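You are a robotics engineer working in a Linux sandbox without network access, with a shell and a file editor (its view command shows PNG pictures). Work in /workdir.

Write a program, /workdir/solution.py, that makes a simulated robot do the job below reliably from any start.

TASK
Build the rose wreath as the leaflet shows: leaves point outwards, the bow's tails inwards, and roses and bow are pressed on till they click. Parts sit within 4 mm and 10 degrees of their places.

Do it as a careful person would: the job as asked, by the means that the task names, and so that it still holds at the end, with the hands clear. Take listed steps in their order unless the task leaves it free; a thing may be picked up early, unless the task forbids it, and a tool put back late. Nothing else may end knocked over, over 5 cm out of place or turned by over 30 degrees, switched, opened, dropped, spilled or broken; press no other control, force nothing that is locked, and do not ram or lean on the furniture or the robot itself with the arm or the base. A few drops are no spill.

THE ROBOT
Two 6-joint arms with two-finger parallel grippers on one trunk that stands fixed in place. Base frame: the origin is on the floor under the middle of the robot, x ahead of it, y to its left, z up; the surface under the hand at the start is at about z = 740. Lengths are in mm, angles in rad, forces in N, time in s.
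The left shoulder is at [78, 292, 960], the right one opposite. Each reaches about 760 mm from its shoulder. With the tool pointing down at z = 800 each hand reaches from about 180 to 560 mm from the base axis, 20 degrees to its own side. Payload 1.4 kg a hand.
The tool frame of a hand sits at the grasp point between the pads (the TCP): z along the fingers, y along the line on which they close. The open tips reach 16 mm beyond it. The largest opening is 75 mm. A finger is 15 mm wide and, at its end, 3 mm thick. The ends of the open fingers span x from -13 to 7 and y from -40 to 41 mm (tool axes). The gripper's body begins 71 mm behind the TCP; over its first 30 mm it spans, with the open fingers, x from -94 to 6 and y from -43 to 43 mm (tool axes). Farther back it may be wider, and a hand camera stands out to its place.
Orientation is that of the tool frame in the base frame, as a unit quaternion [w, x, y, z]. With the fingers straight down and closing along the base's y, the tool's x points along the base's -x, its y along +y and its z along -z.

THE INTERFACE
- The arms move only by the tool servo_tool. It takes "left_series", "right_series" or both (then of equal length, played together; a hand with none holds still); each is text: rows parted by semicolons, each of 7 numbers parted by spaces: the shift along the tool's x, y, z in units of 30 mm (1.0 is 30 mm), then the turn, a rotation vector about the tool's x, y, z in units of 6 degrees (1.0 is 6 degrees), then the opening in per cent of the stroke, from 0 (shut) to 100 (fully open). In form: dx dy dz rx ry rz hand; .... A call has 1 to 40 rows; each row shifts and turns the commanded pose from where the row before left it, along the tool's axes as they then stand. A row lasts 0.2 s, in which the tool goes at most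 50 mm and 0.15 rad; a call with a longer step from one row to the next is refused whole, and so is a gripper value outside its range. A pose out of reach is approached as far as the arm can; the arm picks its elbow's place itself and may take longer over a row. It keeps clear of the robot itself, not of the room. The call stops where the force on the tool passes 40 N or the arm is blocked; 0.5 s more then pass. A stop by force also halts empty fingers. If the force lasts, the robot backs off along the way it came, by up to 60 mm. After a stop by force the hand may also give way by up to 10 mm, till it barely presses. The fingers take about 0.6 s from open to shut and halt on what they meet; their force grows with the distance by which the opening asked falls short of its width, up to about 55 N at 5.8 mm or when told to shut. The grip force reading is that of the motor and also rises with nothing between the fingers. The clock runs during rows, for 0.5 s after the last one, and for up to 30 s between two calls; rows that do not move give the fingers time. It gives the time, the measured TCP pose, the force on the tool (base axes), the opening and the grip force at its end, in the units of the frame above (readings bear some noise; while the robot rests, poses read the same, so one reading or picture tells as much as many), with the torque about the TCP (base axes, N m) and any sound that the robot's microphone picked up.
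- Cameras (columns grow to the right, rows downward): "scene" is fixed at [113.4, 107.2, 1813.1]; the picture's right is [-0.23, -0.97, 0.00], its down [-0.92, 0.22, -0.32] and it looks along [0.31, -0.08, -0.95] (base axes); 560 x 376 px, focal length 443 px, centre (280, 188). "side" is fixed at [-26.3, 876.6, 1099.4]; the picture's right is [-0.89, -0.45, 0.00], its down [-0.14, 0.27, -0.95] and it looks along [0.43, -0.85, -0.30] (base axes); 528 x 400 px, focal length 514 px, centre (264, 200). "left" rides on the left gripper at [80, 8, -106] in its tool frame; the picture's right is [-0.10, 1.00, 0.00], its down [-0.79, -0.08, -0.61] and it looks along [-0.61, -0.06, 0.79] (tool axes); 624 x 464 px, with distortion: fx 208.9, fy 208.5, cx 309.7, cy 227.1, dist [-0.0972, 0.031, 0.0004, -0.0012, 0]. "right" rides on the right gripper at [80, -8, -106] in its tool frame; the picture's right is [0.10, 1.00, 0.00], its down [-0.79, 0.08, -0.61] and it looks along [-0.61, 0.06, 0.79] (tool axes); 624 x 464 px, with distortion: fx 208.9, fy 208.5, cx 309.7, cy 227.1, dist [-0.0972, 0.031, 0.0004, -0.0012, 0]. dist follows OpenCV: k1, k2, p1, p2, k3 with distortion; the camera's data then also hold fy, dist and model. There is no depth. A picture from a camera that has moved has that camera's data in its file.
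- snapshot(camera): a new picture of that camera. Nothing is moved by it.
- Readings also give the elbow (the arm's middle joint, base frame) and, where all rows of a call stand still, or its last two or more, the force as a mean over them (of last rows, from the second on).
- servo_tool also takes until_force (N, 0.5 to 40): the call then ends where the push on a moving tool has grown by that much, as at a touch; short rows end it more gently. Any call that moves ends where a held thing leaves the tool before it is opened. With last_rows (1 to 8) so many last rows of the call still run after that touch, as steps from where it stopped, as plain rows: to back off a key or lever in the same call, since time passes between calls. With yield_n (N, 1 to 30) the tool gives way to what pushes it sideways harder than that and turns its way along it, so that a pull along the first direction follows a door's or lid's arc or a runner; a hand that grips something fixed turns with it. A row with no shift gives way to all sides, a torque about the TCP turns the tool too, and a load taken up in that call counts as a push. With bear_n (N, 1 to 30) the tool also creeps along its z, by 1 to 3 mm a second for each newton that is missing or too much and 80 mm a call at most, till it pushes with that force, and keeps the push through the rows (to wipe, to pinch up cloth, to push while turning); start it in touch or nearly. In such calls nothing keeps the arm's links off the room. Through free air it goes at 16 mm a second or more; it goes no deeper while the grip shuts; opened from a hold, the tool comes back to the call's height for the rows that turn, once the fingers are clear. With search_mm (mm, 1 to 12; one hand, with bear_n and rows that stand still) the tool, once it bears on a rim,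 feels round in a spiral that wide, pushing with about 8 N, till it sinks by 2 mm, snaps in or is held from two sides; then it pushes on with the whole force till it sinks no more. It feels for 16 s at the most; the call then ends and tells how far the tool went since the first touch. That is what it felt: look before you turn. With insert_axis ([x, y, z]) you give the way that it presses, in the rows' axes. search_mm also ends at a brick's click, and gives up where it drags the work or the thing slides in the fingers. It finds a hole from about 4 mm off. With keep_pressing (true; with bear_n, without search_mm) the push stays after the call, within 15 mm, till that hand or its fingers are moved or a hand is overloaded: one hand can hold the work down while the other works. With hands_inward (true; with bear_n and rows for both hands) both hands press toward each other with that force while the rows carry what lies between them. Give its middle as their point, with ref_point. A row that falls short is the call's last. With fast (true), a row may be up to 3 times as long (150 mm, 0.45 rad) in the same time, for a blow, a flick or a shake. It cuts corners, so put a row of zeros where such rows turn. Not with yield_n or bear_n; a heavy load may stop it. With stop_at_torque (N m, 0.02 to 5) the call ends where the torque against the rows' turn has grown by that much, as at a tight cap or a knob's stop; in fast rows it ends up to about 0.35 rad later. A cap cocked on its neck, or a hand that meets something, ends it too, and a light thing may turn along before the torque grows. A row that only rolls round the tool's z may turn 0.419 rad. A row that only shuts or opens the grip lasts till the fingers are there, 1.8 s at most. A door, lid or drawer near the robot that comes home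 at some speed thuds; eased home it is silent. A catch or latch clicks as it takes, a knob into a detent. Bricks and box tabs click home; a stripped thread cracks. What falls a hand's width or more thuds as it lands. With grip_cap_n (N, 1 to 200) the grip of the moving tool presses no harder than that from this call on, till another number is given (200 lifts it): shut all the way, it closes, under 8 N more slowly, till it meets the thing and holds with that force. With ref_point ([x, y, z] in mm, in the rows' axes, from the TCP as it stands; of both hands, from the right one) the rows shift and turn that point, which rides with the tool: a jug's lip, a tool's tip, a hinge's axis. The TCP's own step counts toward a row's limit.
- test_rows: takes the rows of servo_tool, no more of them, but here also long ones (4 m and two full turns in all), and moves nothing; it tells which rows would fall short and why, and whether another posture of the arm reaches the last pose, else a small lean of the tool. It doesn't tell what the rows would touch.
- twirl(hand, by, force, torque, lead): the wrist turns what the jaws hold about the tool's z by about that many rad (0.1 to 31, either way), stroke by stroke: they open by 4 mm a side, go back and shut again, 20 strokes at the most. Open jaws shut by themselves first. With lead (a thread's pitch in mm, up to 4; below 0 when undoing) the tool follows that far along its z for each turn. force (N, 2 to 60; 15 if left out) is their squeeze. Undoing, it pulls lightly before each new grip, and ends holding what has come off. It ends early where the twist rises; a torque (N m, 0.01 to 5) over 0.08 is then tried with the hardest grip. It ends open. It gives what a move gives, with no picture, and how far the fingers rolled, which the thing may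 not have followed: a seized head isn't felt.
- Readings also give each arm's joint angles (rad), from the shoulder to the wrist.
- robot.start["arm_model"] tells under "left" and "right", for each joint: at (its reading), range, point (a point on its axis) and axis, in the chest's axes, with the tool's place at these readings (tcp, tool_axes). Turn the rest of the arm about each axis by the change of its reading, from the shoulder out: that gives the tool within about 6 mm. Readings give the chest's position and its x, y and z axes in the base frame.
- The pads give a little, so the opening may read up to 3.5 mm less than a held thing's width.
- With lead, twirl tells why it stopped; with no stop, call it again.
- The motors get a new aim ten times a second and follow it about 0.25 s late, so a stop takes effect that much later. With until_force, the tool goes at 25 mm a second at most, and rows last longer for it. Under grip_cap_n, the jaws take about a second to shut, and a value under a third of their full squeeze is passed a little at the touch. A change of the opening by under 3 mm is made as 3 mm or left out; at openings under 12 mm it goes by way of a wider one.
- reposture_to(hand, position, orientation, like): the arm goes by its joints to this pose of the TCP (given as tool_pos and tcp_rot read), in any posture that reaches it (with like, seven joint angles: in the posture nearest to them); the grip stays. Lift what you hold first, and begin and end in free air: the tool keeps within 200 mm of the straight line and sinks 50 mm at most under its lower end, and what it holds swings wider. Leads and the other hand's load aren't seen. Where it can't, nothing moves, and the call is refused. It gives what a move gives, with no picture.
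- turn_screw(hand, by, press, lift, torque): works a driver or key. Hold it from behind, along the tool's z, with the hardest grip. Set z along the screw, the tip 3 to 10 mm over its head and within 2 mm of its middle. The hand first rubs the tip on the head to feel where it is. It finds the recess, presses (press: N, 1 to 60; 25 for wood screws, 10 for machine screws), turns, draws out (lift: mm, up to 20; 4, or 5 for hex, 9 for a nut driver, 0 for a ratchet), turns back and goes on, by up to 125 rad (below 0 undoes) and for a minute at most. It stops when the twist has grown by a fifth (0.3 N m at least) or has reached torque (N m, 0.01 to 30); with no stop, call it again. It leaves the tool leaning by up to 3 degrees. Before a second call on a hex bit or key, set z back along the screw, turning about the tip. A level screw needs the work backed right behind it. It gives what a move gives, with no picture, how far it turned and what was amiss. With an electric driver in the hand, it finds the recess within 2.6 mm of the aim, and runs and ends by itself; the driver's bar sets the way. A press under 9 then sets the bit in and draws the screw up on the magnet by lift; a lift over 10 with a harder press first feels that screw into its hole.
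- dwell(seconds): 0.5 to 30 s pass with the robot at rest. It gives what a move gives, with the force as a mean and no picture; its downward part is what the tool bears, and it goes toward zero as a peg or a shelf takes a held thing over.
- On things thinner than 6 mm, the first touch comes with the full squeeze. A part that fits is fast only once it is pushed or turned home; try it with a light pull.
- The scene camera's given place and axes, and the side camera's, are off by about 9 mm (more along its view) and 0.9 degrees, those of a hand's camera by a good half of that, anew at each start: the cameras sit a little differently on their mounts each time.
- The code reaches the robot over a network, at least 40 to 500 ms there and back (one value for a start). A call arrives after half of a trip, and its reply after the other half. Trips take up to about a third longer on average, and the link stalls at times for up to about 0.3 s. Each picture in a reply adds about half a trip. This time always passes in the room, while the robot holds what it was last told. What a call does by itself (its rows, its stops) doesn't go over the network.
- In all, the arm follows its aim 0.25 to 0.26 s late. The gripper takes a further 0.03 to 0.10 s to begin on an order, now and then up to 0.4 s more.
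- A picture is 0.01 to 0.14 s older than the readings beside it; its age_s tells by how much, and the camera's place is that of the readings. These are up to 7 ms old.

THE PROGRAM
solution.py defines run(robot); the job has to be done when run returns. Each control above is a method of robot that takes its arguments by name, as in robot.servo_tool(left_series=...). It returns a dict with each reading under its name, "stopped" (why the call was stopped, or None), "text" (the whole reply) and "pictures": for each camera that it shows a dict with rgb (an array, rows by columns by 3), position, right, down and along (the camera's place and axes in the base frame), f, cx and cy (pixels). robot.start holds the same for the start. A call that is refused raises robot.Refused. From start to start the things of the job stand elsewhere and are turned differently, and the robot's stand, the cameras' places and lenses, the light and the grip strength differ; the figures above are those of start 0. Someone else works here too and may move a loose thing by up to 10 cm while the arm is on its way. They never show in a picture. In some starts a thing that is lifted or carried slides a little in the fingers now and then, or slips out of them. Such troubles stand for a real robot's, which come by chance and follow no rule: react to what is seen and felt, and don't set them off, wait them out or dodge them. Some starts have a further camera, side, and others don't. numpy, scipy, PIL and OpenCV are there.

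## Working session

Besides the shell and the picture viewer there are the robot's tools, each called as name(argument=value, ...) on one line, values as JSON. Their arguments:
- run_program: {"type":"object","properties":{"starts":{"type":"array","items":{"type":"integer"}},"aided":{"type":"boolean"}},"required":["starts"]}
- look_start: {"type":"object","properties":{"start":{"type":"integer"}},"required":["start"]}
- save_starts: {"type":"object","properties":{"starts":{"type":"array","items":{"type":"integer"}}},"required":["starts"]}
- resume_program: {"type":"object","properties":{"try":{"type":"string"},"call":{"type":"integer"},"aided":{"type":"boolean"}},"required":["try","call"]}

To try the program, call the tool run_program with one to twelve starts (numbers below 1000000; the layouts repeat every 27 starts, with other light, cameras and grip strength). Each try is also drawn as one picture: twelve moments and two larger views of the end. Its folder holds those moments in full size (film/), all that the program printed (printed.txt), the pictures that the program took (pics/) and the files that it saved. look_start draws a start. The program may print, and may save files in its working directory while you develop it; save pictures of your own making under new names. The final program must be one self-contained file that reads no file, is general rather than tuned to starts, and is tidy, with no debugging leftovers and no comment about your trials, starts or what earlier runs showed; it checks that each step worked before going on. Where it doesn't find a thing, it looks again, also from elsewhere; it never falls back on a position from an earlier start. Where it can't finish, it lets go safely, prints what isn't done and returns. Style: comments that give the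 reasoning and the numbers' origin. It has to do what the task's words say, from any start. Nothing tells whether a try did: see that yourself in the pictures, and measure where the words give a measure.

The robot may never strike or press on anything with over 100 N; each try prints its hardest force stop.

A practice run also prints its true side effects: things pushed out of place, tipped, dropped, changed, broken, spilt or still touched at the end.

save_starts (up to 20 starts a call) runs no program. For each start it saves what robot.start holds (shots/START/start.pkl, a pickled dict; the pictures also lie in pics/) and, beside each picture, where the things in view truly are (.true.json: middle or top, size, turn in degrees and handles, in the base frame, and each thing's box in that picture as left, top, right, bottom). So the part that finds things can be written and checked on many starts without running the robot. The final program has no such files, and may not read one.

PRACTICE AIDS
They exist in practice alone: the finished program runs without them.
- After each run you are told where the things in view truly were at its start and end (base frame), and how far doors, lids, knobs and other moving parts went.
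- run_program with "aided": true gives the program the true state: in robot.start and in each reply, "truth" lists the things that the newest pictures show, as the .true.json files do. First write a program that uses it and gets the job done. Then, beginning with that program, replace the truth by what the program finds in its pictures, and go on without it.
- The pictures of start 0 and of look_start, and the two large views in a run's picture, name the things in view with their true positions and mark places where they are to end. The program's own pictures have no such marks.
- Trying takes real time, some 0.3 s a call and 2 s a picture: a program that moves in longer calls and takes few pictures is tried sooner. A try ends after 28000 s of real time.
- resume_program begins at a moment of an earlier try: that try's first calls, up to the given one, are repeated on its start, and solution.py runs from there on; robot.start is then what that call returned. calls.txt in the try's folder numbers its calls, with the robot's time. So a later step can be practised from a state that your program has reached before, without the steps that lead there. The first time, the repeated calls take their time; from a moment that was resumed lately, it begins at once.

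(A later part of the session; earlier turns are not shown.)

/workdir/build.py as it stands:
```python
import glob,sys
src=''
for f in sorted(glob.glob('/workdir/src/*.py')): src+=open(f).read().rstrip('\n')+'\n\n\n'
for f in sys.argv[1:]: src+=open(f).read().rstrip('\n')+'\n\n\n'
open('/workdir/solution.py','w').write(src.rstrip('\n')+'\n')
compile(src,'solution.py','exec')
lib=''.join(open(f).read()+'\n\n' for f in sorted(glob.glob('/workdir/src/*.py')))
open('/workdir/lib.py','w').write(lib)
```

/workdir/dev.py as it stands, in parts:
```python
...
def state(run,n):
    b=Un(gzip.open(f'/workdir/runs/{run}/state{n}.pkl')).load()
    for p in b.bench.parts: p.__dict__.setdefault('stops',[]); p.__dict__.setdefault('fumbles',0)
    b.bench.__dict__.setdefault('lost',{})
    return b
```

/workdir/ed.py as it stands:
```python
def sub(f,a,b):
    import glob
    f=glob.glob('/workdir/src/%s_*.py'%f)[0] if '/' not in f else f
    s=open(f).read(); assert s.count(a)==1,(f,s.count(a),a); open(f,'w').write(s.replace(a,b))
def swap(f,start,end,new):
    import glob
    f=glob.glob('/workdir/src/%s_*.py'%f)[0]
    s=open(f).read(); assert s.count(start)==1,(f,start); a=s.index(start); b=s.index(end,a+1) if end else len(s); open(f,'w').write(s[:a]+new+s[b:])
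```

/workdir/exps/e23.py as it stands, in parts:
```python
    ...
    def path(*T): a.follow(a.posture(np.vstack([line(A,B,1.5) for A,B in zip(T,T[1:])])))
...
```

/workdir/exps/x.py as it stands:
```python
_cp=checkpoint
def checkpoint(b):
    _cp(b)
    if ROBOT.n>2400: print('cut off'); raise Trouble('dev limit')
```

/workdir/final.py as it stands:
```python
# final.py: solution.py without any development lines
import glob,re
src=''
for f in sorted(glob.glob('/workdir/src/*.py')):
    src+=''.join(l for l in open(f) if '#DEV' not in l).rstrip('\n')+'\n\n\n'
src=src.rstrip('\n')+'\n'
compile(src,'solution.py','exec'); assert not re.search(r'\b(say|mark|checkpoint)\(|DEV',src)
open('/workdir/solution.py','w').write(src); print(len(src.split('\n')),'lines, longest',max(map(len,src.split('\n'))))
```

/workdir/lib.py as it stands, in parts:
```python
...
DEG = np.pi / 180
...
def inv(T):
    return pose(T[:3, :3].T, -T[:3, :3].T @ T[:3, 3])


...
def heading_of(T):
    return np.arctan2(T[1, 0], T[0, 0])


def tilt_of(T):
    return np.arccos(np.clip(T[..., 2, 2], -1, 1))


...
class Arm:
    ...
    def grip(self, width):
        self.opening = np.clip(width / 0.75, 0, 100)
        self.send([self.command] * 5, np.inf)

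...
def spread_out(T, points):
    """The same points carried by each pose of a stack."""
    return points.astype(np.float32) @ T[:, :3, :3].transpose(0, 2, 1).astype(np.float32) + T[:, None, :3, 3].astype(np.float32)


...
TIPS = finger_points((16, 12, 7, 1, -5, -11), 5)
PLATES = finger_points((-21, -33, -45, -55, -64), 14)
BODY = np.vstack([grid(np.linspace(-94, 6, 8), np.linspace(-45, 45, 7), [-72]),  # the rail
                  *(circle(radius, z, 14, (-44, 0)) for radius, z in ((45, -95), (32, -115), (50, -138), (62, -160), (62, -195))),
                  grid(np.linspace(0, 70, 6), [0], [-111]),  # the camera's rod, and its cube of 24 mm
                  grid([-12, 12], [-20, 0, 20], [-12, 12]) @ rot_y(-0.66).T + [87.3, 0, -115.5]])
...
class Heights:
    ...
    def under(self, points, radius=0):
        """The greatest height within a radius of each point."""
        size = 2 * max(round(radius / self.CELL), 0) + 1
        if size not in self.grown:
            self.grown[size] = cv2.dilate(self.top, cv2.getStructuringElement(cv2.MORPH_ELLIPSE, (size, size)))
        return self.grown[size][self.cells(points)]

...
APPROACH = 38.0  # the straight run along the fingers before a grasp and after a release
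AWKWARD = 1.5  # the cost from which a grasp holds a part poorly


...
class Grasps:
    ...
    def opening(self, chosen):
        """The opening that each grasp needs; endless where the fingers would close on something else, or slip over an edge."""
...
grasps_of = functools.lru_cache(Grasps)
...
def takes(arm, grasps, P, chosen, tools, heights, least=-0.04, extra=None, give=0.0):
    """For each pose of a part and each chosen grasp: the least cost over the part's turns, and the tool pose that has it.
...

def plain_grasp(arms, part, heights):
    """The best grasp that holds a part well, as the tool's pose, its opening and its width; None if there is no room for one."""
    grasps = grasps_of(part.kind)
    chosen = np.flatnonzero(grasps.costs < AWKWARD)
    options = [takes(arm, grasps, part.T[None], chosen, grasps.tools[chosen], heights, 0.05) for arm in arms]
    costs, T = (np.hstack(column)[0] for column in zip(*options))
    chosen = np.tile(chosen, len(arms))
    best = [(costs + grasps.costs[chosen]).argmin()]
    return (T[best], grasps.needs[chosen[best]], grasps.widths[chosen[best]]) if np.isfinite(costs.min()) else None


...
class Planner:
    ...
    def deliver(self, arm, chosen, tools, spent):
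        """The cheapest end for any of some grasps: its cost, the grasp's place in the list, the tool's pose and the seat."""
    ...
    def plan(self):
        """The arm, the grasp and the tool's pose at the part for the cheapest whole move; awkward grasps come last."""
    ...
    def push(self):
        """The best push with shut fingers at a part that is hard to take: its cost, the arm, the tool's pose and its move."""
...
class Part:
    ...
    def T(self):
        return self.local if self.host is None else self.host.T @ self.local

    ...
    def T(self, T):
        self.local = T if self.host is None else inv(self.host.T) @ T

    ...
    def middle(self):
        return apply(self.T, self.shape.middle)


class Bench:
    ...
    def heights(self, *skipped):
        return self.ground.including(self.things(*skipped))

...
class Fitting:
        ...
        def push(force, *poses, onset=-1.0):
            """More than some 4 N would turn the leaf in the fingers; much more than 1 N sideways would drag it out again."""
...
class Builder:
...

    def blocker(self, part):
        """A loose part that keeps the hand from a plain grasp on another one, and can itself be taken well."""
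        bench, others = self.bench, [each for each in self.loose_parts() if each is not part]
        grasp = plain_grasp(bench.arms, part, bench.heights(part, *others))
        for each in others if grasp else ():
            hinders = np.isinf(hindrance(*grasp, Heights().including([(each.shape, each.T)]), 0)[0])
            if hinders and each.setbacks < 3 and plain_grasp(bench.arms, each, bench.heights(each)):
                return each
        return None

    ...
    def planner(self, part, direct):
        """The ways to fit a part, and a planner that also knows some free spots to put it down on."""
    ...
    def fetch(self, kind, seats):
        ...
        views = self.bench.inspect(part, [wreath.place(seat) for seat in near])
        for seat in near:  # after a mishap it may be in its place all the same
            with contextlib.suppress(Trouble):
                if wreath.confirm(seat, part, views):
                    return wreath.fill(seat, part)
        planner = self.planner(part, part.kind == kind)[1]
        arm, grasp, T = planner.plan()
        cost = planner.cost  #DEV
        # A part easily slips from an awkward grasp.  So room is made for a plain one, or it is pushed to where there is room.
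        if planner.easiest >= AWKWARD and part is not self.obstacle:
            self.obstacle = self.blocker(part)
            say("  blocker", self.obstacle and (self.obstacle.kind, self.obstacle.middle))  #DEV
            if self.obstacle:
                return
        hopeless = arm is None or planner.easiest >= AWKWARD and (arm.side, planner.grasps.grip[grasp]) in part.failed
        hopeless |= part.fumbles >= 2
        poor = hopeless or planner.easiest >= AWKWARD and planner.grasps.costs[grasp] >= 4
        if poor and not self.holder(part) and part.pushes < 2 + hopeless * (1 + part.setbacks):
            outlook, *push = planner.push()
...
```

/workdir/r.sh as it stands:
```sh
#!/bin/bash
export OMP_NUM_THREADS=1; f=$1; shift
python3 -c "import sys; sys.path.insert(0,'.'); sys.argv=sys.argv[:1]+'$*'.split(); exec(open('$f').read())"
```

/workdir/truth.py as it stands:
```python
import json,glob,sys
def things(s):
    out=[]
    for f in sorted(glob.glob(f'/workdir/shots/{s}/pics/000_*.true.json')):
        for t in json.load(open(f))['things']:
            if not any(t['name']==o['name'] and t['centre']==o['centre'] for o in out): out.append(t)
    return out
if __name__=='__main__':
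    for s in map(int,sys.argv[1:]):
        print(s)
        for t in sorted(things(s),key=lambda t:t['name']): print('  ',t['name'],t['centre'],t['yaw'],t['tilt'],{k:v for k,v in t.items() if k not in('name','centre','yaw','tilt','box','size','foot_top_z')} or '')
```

```bash
cd /workdir && export OMP_NUM_THREADS=1; cat > tmp/o.py <<'E'
from check import *
def near_state(run,n):
    ns=sorted(int(re.findall(r'\d+',os.path.basename(f))[0]) for f in glob.glob(f'/workdir/runs/{run}/state*.pkl'))
    return state(run,max(k for k in ns if k<=n))
for run,n,xyz in (('068_start2040',404,0),('068_start2067',415,0),('068_start2094',481,0),('068_start2067',474,0),('068_start2094',527,0)):
    b=near_state(run,n); p=min((p for p in b.bench.parts if p.kind=='leaf' and not p.seat),key=lambda p:p.middle[0])
    pl=b.planner(p,True)[1]; G=pl.grasps; arm=b.bench.arms[1]
    print(run,n,p.middle.round(1),'yaw %.0f'%(heading_of(p.T)/DEG),[(q.kind,*q.middle[:2].round()) for q in b.bench.parts if q is not p and np.linalg.norm(q.middle-p.middle)<200])
    chosen=np.flatnonzero(~G.skewed&(G.grip<2)&(G.aside==0)); T=(p.T@G.tools[chosen]).astype(float)
    ok=(T[:,2,2]<-0.7)&(T[:,0,0]<0); chosen,T=chosen[ok],T[ok]; op=G.opening(chosen); H=pl.heights
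    for g,t,o in zip(chosen,T,op):
        if not np.isfinite(o) or G.costs[g]>5 or t[0,2]>0.05: continue
        def clear(points,beside,opens):
            w=spread_out(t[None],points)[0]
            if opens: w=w+np.sign(points[:,1:2])*t[:3,1]*o/2
            d=w[:,2]-H.under(w,beside); i=d.argmin(); return d[i],w[i].round()
        c=[clear(TIPS,2,1),clear(BODY,8,0),clear(PLATES,8,1)]
        if c[0][0]>-1 and c[1][0]>-15: print('   grip',G.grip[g],'%.2f'%G.costs[g],'lean %.0f'%(180-tilt_of(t)/DEG),' '.join('%.1f%s'%(d,w if d<4 else '') for d,w in c),'%.1f'%takes(arm,G,p.T[None],np.array([g]),G.tools[[g]],H)[0][0,0])
E
./r.sh tmp/o.py
```

```text
068_start2040 404 [ 211.5 -138.8  741.4] yaw -178 [('plain', np.float64(344.0), np.float64(10.0)), ('orange', np.float64(345.0), np.float64(-136.0)), ('orange', np.float64(387.0), np.float64(-216.0)), ('white', np.float64(261.0), np.float64(-310.0)), ('white', np.float64(301.0), np.float64(-225.0))]
   grip 0 3.98 lean 26 0.5[ 206. -167.  741.] -3.5[ 322. -134.  781.] 7.0 inf
   grip 0 2.66 lean 19 1.0[ 208. -167.  741.] -7.2[ 153. -163.  881.] 12.7 inf
   grip 0 1.09 lean 11 1.6[ 209. -167.  742.] -14.8[ 137. -163.  873.] 27.8 inf
   grip 0 4.18 lean 26 3.2[ 208. -167.  743.] -1.2[ 323. -134.  783.] 9.7 inf
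   grip 0 2.86 lean 19 3.8[ 209. -167.  744.] -4.4[ 154. -163.  884.] 15.5 inf
   grip 0 1.29 lean 11 4.5 -11.9[ 137. -163.  876.] 30.7 inf
   grip 0 4.53 lean 26 5.0 0.6[ 324. -134.  785.] 11.5 inf
   grip 0 3.21 lean 19 5.7 -2.5[ 155. -163.  886.] 17.4 inf
   grip 0 1.64 lean 11 6.5 -9.9[ 138. -163.  878.] 23.1 inf
   grip 1 1.55 lean 19 -0.1[ 237. -155.  740.] 9.4 0.2[ 325. -148.  785.] inf
   grip 1 1.75 lean 19 -0.0[ 251. -156.  754.] 12.2 3.0[ 326. -148.  787.] inf
   grip 1 1.75 lean 11 3.5[ 238. -155.  743.] -13.0[ 167. -162.  875.] 18.9 inf
   grip 1 2.10 lean 26 -0.7[ 252. -155.  753.] -1.5[ 354. -147.  784.] -8.9[ 331. -147.  777.] inf
   grip 1 2.10 lean 19 1.9[ 252. -156.  756.] 14.1 4.9 0.9
   grip 1 2.10 lean 11 5.4 -11.1[ 167. -162.  877.] 20.9 inf
068_start2067 415 [ 211.4 -138.   741.1] yaw -178 [('orange', np.float64(387.0), np.float64(-215.0)), ('white', np.float64(323.0), np.float64(-122.0)), ('white', np.float64(262.0), np.float64(-310.0)), ('white', np.float64(301.0), np.float64(-222.0))]
   grip 0 3.98 lean 26 0.1[ 206. -167.  740.] -2.8[ 321. -134.  782.] -9.9[ 317. -108.  775.] inf
   grip 0 2.66 lean 18 0.6[ 207. -167.  741.] -8.2[ 152. -162.  880.] 5.1 inf
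   grip 0 4.18 lean 26 2.8[ 207. -167.  743.] -0.1[ 323. -134.  784.] -7.2[ 319. -108.  777.] inf
   grip 0 2.86 lean 18 3.4[ 208. -167.  743.] -5.4[ 153. -162.  883.] 7.9 inf
   grip 0 1.29 lean 11 4.1 -13.1[ 136. -163.  875.] 22.4 inf
   grip 0 4.60 lean 33 4.0[ 207. -167.  744.] -14.5[ 327. -133.  770.] -21.1[ 322. -108.  763.] inf
   grip 0 4.53 lean 26 4.6 1.7[ 324. -134.  786.] -5.4[ 319. -108.  779.] inf
   grip 0 3.21 lean 18 5.3 -3.5[ 153. -162.  885.] 9.8 inf
   grip 0 1.64 lean 11 6.1 -11.1[ 136. -163.  877.] 24.3 inf
   grip 1 1.75 lean 18 1.3[ 251. -150.  754.] 15.9 1.6[ 302. -120.  785.] inf
   grip 1 1.75 lean 11 3.4[ 238. -154.  743.] -13.9[ 165. -162.  874.] 14.2 inf
   grip 1 2.10 lean 26 -0.6[ 252. -155.  753.] 7.1 -7.0[ 307. -121.  778.] inf
   grip 1 2.10 lean 18 2.0[ 251. -155.  756.] 17.8 3.5[ 303. -120.  787.] inf
   grip 1 2.10 lean 11 5.4 -11.9[ 166. -162.  876.] 14.8 inf
068_start2094 481 [ 211.8 -138.   741.8] yaw -177 [('bow', np.float64(333.0), np.float64(-136.0)), ('orange', np.float64(387.0), np.float64(-214.0)), ('white', np.float64(262.0), np.float64(-309.0)), ('white', np.float64(301.0), np.float64(-224.0))]
   grip 0 3.98 lean 26 1.0[ 207. -167.  741.] -2.0[ 323. -163.  782.] -9.3[ 320. -158.  774.] inf
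   grip 0 2.66 lean 19 1.4[ 208. -167.  741.] -7.1[ 153. -162.  881.] 5.8 inf
   grip 0 1.09 lean 11 2.1[ 209. -167.  742.] -14.8[ 136. -163.  873.] 20.6 inf
   grip 0 4.18 lean 26 3.7[ 208. -167.  744.] 0.7[ 325. -162.  784.] -6.6[ 321. -158.  777.] inf
   grip 0 2.86 lean 19 4.3 -4.2[ 154. -162.  884.] 8.5 inf
   grip 0 1.29 lean 11 5.0 -11.9[ 137. -163.  876.] 21.8 inf
   grip 0 4.60 lean 34 4.9 -13.7[ 329. -162.  770.] -20.7[ 325. -158.  763.] inf
   grip 0 4.53 lean 26 5.5 2.5[ 326. -162.  786.] -4.8[ 322. -158.  779.] inf
   grip 0 3.21 lean 19 6.2 -2.3[ 154. -162.  886.] 10.4 inf
   grip 0 1.64 lean 11 7.0 -9.9[ 137. -163.  878.] 23.8 inf
   grip 1 1.55 lean 19 0.5[ 237. -154.  741.] 14.5 -6.8[ 289. -148.  775.] inf
   grip 1 1.75 lean 19 0.7[ 251. -155.  755.] 17.3 -4.0[ 290. -148.  777.] inf
   grip 1 1.75 lean 11 4.1 -12.8[ 167. -161.  875.] 5.2 inf
   grip 1 2.10 lean 26 0.0[ 253. -154.  754.] 3.6[ 355. -161.  785.] -9.9[ 294. -148.  771.] inf
   grip 1 2.10 lean 19 2.6[ 252. -155.  757.] 19.2 -2.1[ 291. -148.  779.] inf
   grip 1 2.10 lean 11 5.0 -10.9[ 167. -161.  877.] 7.1 inf
068_start2067 474 [ 226.  -149.5  740.8] yaw -169 [('orange', np.float64(387.0), np.float64(-215.0)), ('white', np.float64(323.0), np.float64(-122.0)), ('white', np.float64(262.0), np.float64(-310.0)), ('white', np.float64(301.0), np.float64(-222.0))]
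   grip 0 3.98 lean 27 0.1[ 225. -179.  740.] -4.6[ 334. -128.  780.] -11.8[ 326. -104.  773.] inf
   grip 0 2.66 lean 19 0.5[ 226. -178.  741.] -7.6[ 172. -181.  880.] 1.7[ 303. -108.  785.] inf
   grip 0 4.18 lean 27 2.8[ 226. -178.  743.] -1.9[ 336. -128.  783.] -9.1[ 308. -107.  775.] inf
   grip 0 2.86 lean 19 3.3[ 227. -178.  743.] -4.8[ 173. -181.  883.] 4.5 inf
   grip 0 1.29 lean 12 4.1 -12.2[ 157. -184.  876.] 20.6 inf
   grip 0 4.53 lean 27 4.5 -0.1[ 337. -128.  784.] -7.4[ 309. -107.  777.] inf
   grip 0 3.21 lean 19 5.2 -2.9[ 174. -181.  885.] 6.4 inf
   grip 0 1.64 lean 12 6.0 -10.3[ 157. -184.  878.] 22.5 inf
068_start2094 527 [ 232.  -163.3  742. ] yaw 177 [('bow', np.float64(333.0), np.float64(-136.0)), ('orange', np.float64(387.0), np.float64(-214.0)), ('white', np.float64(262.0), np.float64(-309.0)), ('leaf', np.float64(430.0), np.float64(-156.0)), ('white', np.float64(301.0), np.float64(-224.0))]
   grip 0 3.98 lean 27 1.3[ 227. -135.  741.] -0.9[ 343. -168.  781.] -10.2[ 321. -142.  773.] inf
   grip 0 2.66 lean 19 1.7[ 228. -135.  742.] -6.2[ 174. -140.  882.] 1.1[ 291. -212.  783.] inf
   grip 0 1.09 lean 12 2.3[ 229. -135.  742.] -13.8[ 158. -139.  874.] 10.3 inf
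   grip 0 4.25 lean 34 0.8[ 259. -132.  755.] -14.3[ 348. -154.  767.] -20.6[ 324. -142.  763.] inf
   grip 0 4.18 lean 27 3.9[ 228. -135.  744.] 1.8[ 344. -168.  784.] -8.2[ 282. -206.  770.] inf
   grip 0 2.86 lean 19 4.5 -3.3[ 175. -160.  885.] 3.9[ 292. -213.  786.] inf
   grip 0 1.29 lean 12 5.2 -10.9[ 159. -139.  877.] 13.2 inf
   grip 0 4.60 lean 34 0.4[ 252. -133.  754.] -12.6[ 349. -154.  769.] -18.9[ 325. -142.  765.] inf
   grip 0 4.53 lean 27 4.0 3.6[ 345. -168.  785.] -6.4[ 283. -206.  772.] inf
   grip 0 3.21 lean 19 6.4 -1.4[ 174. -180.  887.] 2.2[ 279. -206.  780.] inf
   grip 0 1.64 lean 12 7.2 -8.9[ 159. -139.  879.] 14.7 inf
```

```bash
cd /workdir && export OMP_NUM_THREADS=1; cat > tmp/e.py <<'E'
from ed import *
sub('g','''AWKWARD = 1.5  # the cost from which a grasp holds a part poorly
''','''AWKWARD, RISKY = 1.5, 2.15  # the costs from which a grasp holds a part poorly, and from which it may well miss it
''')
sub('g','''def plain_grasp(arms, part, heights):
    """The best grasp that holds a part well, as the tool's pose, its opening and its width; None if there is no room for one."""
    grasps = grasps_of(part.kind)
    chosen = np.flatnonzero(grasps.costs < AWKWARD)
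''','''def best_grasp(arms, part, heights, limit):
    """The best grasp below a cost, as the tool's pose, its opening and its width; None if there is no room for one."""
    grasps = grasps_of(part.kind)
    chosen = np.flatnonzero(grasps.costs < limit)
''')
sub('k','''    def blocker(self, part):
        """A loose part that keeps the hand from a plain grasp on another one, and can itself be taken well."""''','''    def blocker(self, part, limit):
        """A loose part that keeps the hand from a grasp below some cost on another one, and can itself be taken well."""''')
sub('k','grasp = plain_grasp(bench.arms, part, bench.heights(part, *others))','grasp = best_grasp(bench.arms, part, bench.heights(part, *others), limit)')
sub('k','plain_grasp(bench.arms, each, bench.heights(each))','best_grasp(bench.arms, each, bench.heights(each), AWKWARD)')
sub('k','So room is made for a plain one, or it is pushed','So room is made for a better one, or it is pushed')
sub('k','self.obstacle = self.blocker(part)','self.obstacle = self.blocker(part, AWKWARD if planner.easiest < RISKY else RISKY)')
E
./r.sh tmp/e.py; grep -n plain_grasp src/*.py exps/*.py; python3 build.py exps/dev.py exps/x.py; cat > tmp/o.py <<'E'
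from check import *
def near_state(run,n):
    ns=sorted(int(re.findall(r'\d+',os.path.basename(f))[0]) for f in glob.glob(f'/workdir/runs/{run}/state*.pkl'))
    return state(run,max(k for k in ns if k<=n))
for run,n,xy in (('068_start2067',415,(211,-138)),('068_start2094',481,(211,-138)),('068_start2067',474,(226,-149)),('068_start2094',527,(232,-163)),('068_start2029',650,(596,-121)),('068_start2044',424,(609,-340))):
    b=near_state(run,n); p=min((p for p in b.bench.parts if p.kind=='leaf' and not p.seat),key=lambda p:np.linalg.norm(p.middle[:2]-xy))
    pl=b.planner(p,True)[1]; G=pl.grasps; arm,g,T=pl.plan()
    o=b.blocker(p,RISKY); print(run,n,p.middle.round(),'yaw %.0f'%(heading_of(p.T)/DEG),pl.easiest,o and (o.kind,o.middle.round()),end=' ')
    if o:
        b.obstacle=o; q=b.planner(o,False)[1]; a,g,T=q.plan(); c,_,U,seat=q.deliver(a,np.array([g]),q.grasps.held[[g]],np.zeros(1)); o.T=U@inv(q.grasps.held[g].astype(float)); print('->',o.middle.round(),end=' ')
        pl=b.planner(p,True)[1]; arm,g,T=pl.plan(); print(arm and (arm.side,G.grip[g],G.costs[g]),pl.cost,end='')
    print(' push %.1f'%pl.push()[0])
E
./r.sh tmp/o.py; awk '$1>=300 && $1<=470' runs/068_start2044/log.txt | grep -E "FETCH|plan|SETB|push|BRING|blocker" | sed -E 's/  +/ /g' | cut -c1-140; echo;  awk '$1>=640 && $1<=760' runs/068_start2029/log.txt | grep -E "FETCH|plan|SETB|push|BRING|blocker" | sed -E 's/  +/ /g' | cut -c1-140
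```

```text
068_start2067 415 [ 211. -138.  741.] yaw -178 3.3 ('white', array([ 323., -122.,  770.])) -> [345. 297. 770.] ('right', np.int64(1), np.float64(1.75)) 6.912201387170863 push 4.1
068_start2094 481 [ 212. -138.  742.] yaw -177 inf ('bow', array([ 333., -136.,  770.])) -> [344. 310. 769.] ('right', np.int64(1), np.float64(2.1)) 6.4568691932133575 push 4.5
068_start2067 474 [ 226. -149.  741.] yaw -169 2.25 None  push 5.0
068_start2094 527 [ 232. -163.  742.] yaw 177 4.25 None  push 5.0
068_start2029 650 [ 597. -122.  742.] yaw 118 2.25 None  push 2.3
068_start2044 424 [ 609. -340.  741.] yaw -90 2.05 None  push 1.8
 338 FETCH leaf [ 548.2 -434.2 742.6] tilt 33
 342 plan 0.6 right grip 0 cost 0.2 lean 18 room 0.38 at [ 547.7 -433.1 740.8]
 351 BRING 0.3 seat (3, 1) [ 348.5 -120.7 780.6] lean 14 room 0.57
 391 FETCH leaf [ 650.6 -362. 739.9] tilt 34
 397 blocker None
 397 push 2.2 instead of 10.6 right [ 676. -385.6 745.9] [-59.1 27.1 0. ] [ 0.6 -0.1 -0.8]
 424 FETCH leaf [ 609. -340.1 741.4] tilt 34
 429 plan 4.4 right grip 0 cost 2.6 lean 16 room 0.10 at [ 621. -339. 742.]
 445 SETBACK the leaf was not gripped well
 445 FETCH leaf [ 620.8 -339.4 741.7] tilt 33
 458 blocker None
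 458 plan 8.8 right grip 3 cost 2.0 lean 34 room 0.18 at [ 624.9 -333.1 749. ]
 470 BRING 6.3 seat None [533.1 -76.5 763.5] lean 56 room 0.46

 650 FETCH leaf [ 596.8 -121.6 742.1] tilt 32
 655 blocker None
 655 plan 9.4 right grip 0 cost 2.6 lean 11 room 0.15 at [ 594.9 -121.5 741.2]
 664 SETBACK the leaf was not gripped well
 664 FETCH leaf [ 596.1 -120.6 741.4] tilt 33
 668 blocker None
 668 plan 9.8 right grip 4 cost 2.0 lean 28 room 0.17 at [ 595.1 -129.3 750.2]
 681 BRING 17.1 seat None [ 587. -326.9 789.2] lean 32 room 0.21
 689 FETCH leaf [ 588.8 -321. 766.8] tilt 61
 693 blocker None
 693 push 2.0 instead of 11.2 right [ 617.9 -348.8 757.2] [-24.8 24.7 0. ] [ 0.3 -0. -0.9]
 712 FETCH leaf [ 576.3 -310.3 762.7] tilt 61
 717 blocker None
 717 push 1.7 instead of 11.1 right [ 535.1 -322. 755.6] [25.9 23.5 0. ] [-0. 0. -1.]
 733 FETCH leaf [ 583.7 -299.2 762.7] tilt 62
 738 plan 7.6 right grip 0 cost 0.2 lean 20 room 0.22 at [ 589.4 -311.5 755.7]
 754 BRING 5.3 seat None [428. -41.6 762.5] lean 19 room 0.41
```

```bash
cd /workdir && export OMP_NUM_THREADS=1 && rm -rf src_069 && cp -r src src_069 && python3 final.py && python3 tmp/dead.py; python3 build.py exps/dev.py exps/x.py
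```

```text
2843 lines, longest 130
long lines 0 0 127
['__init__', '__init__', '__init__', '__init__', 'score', '__init__', '__init__']
```

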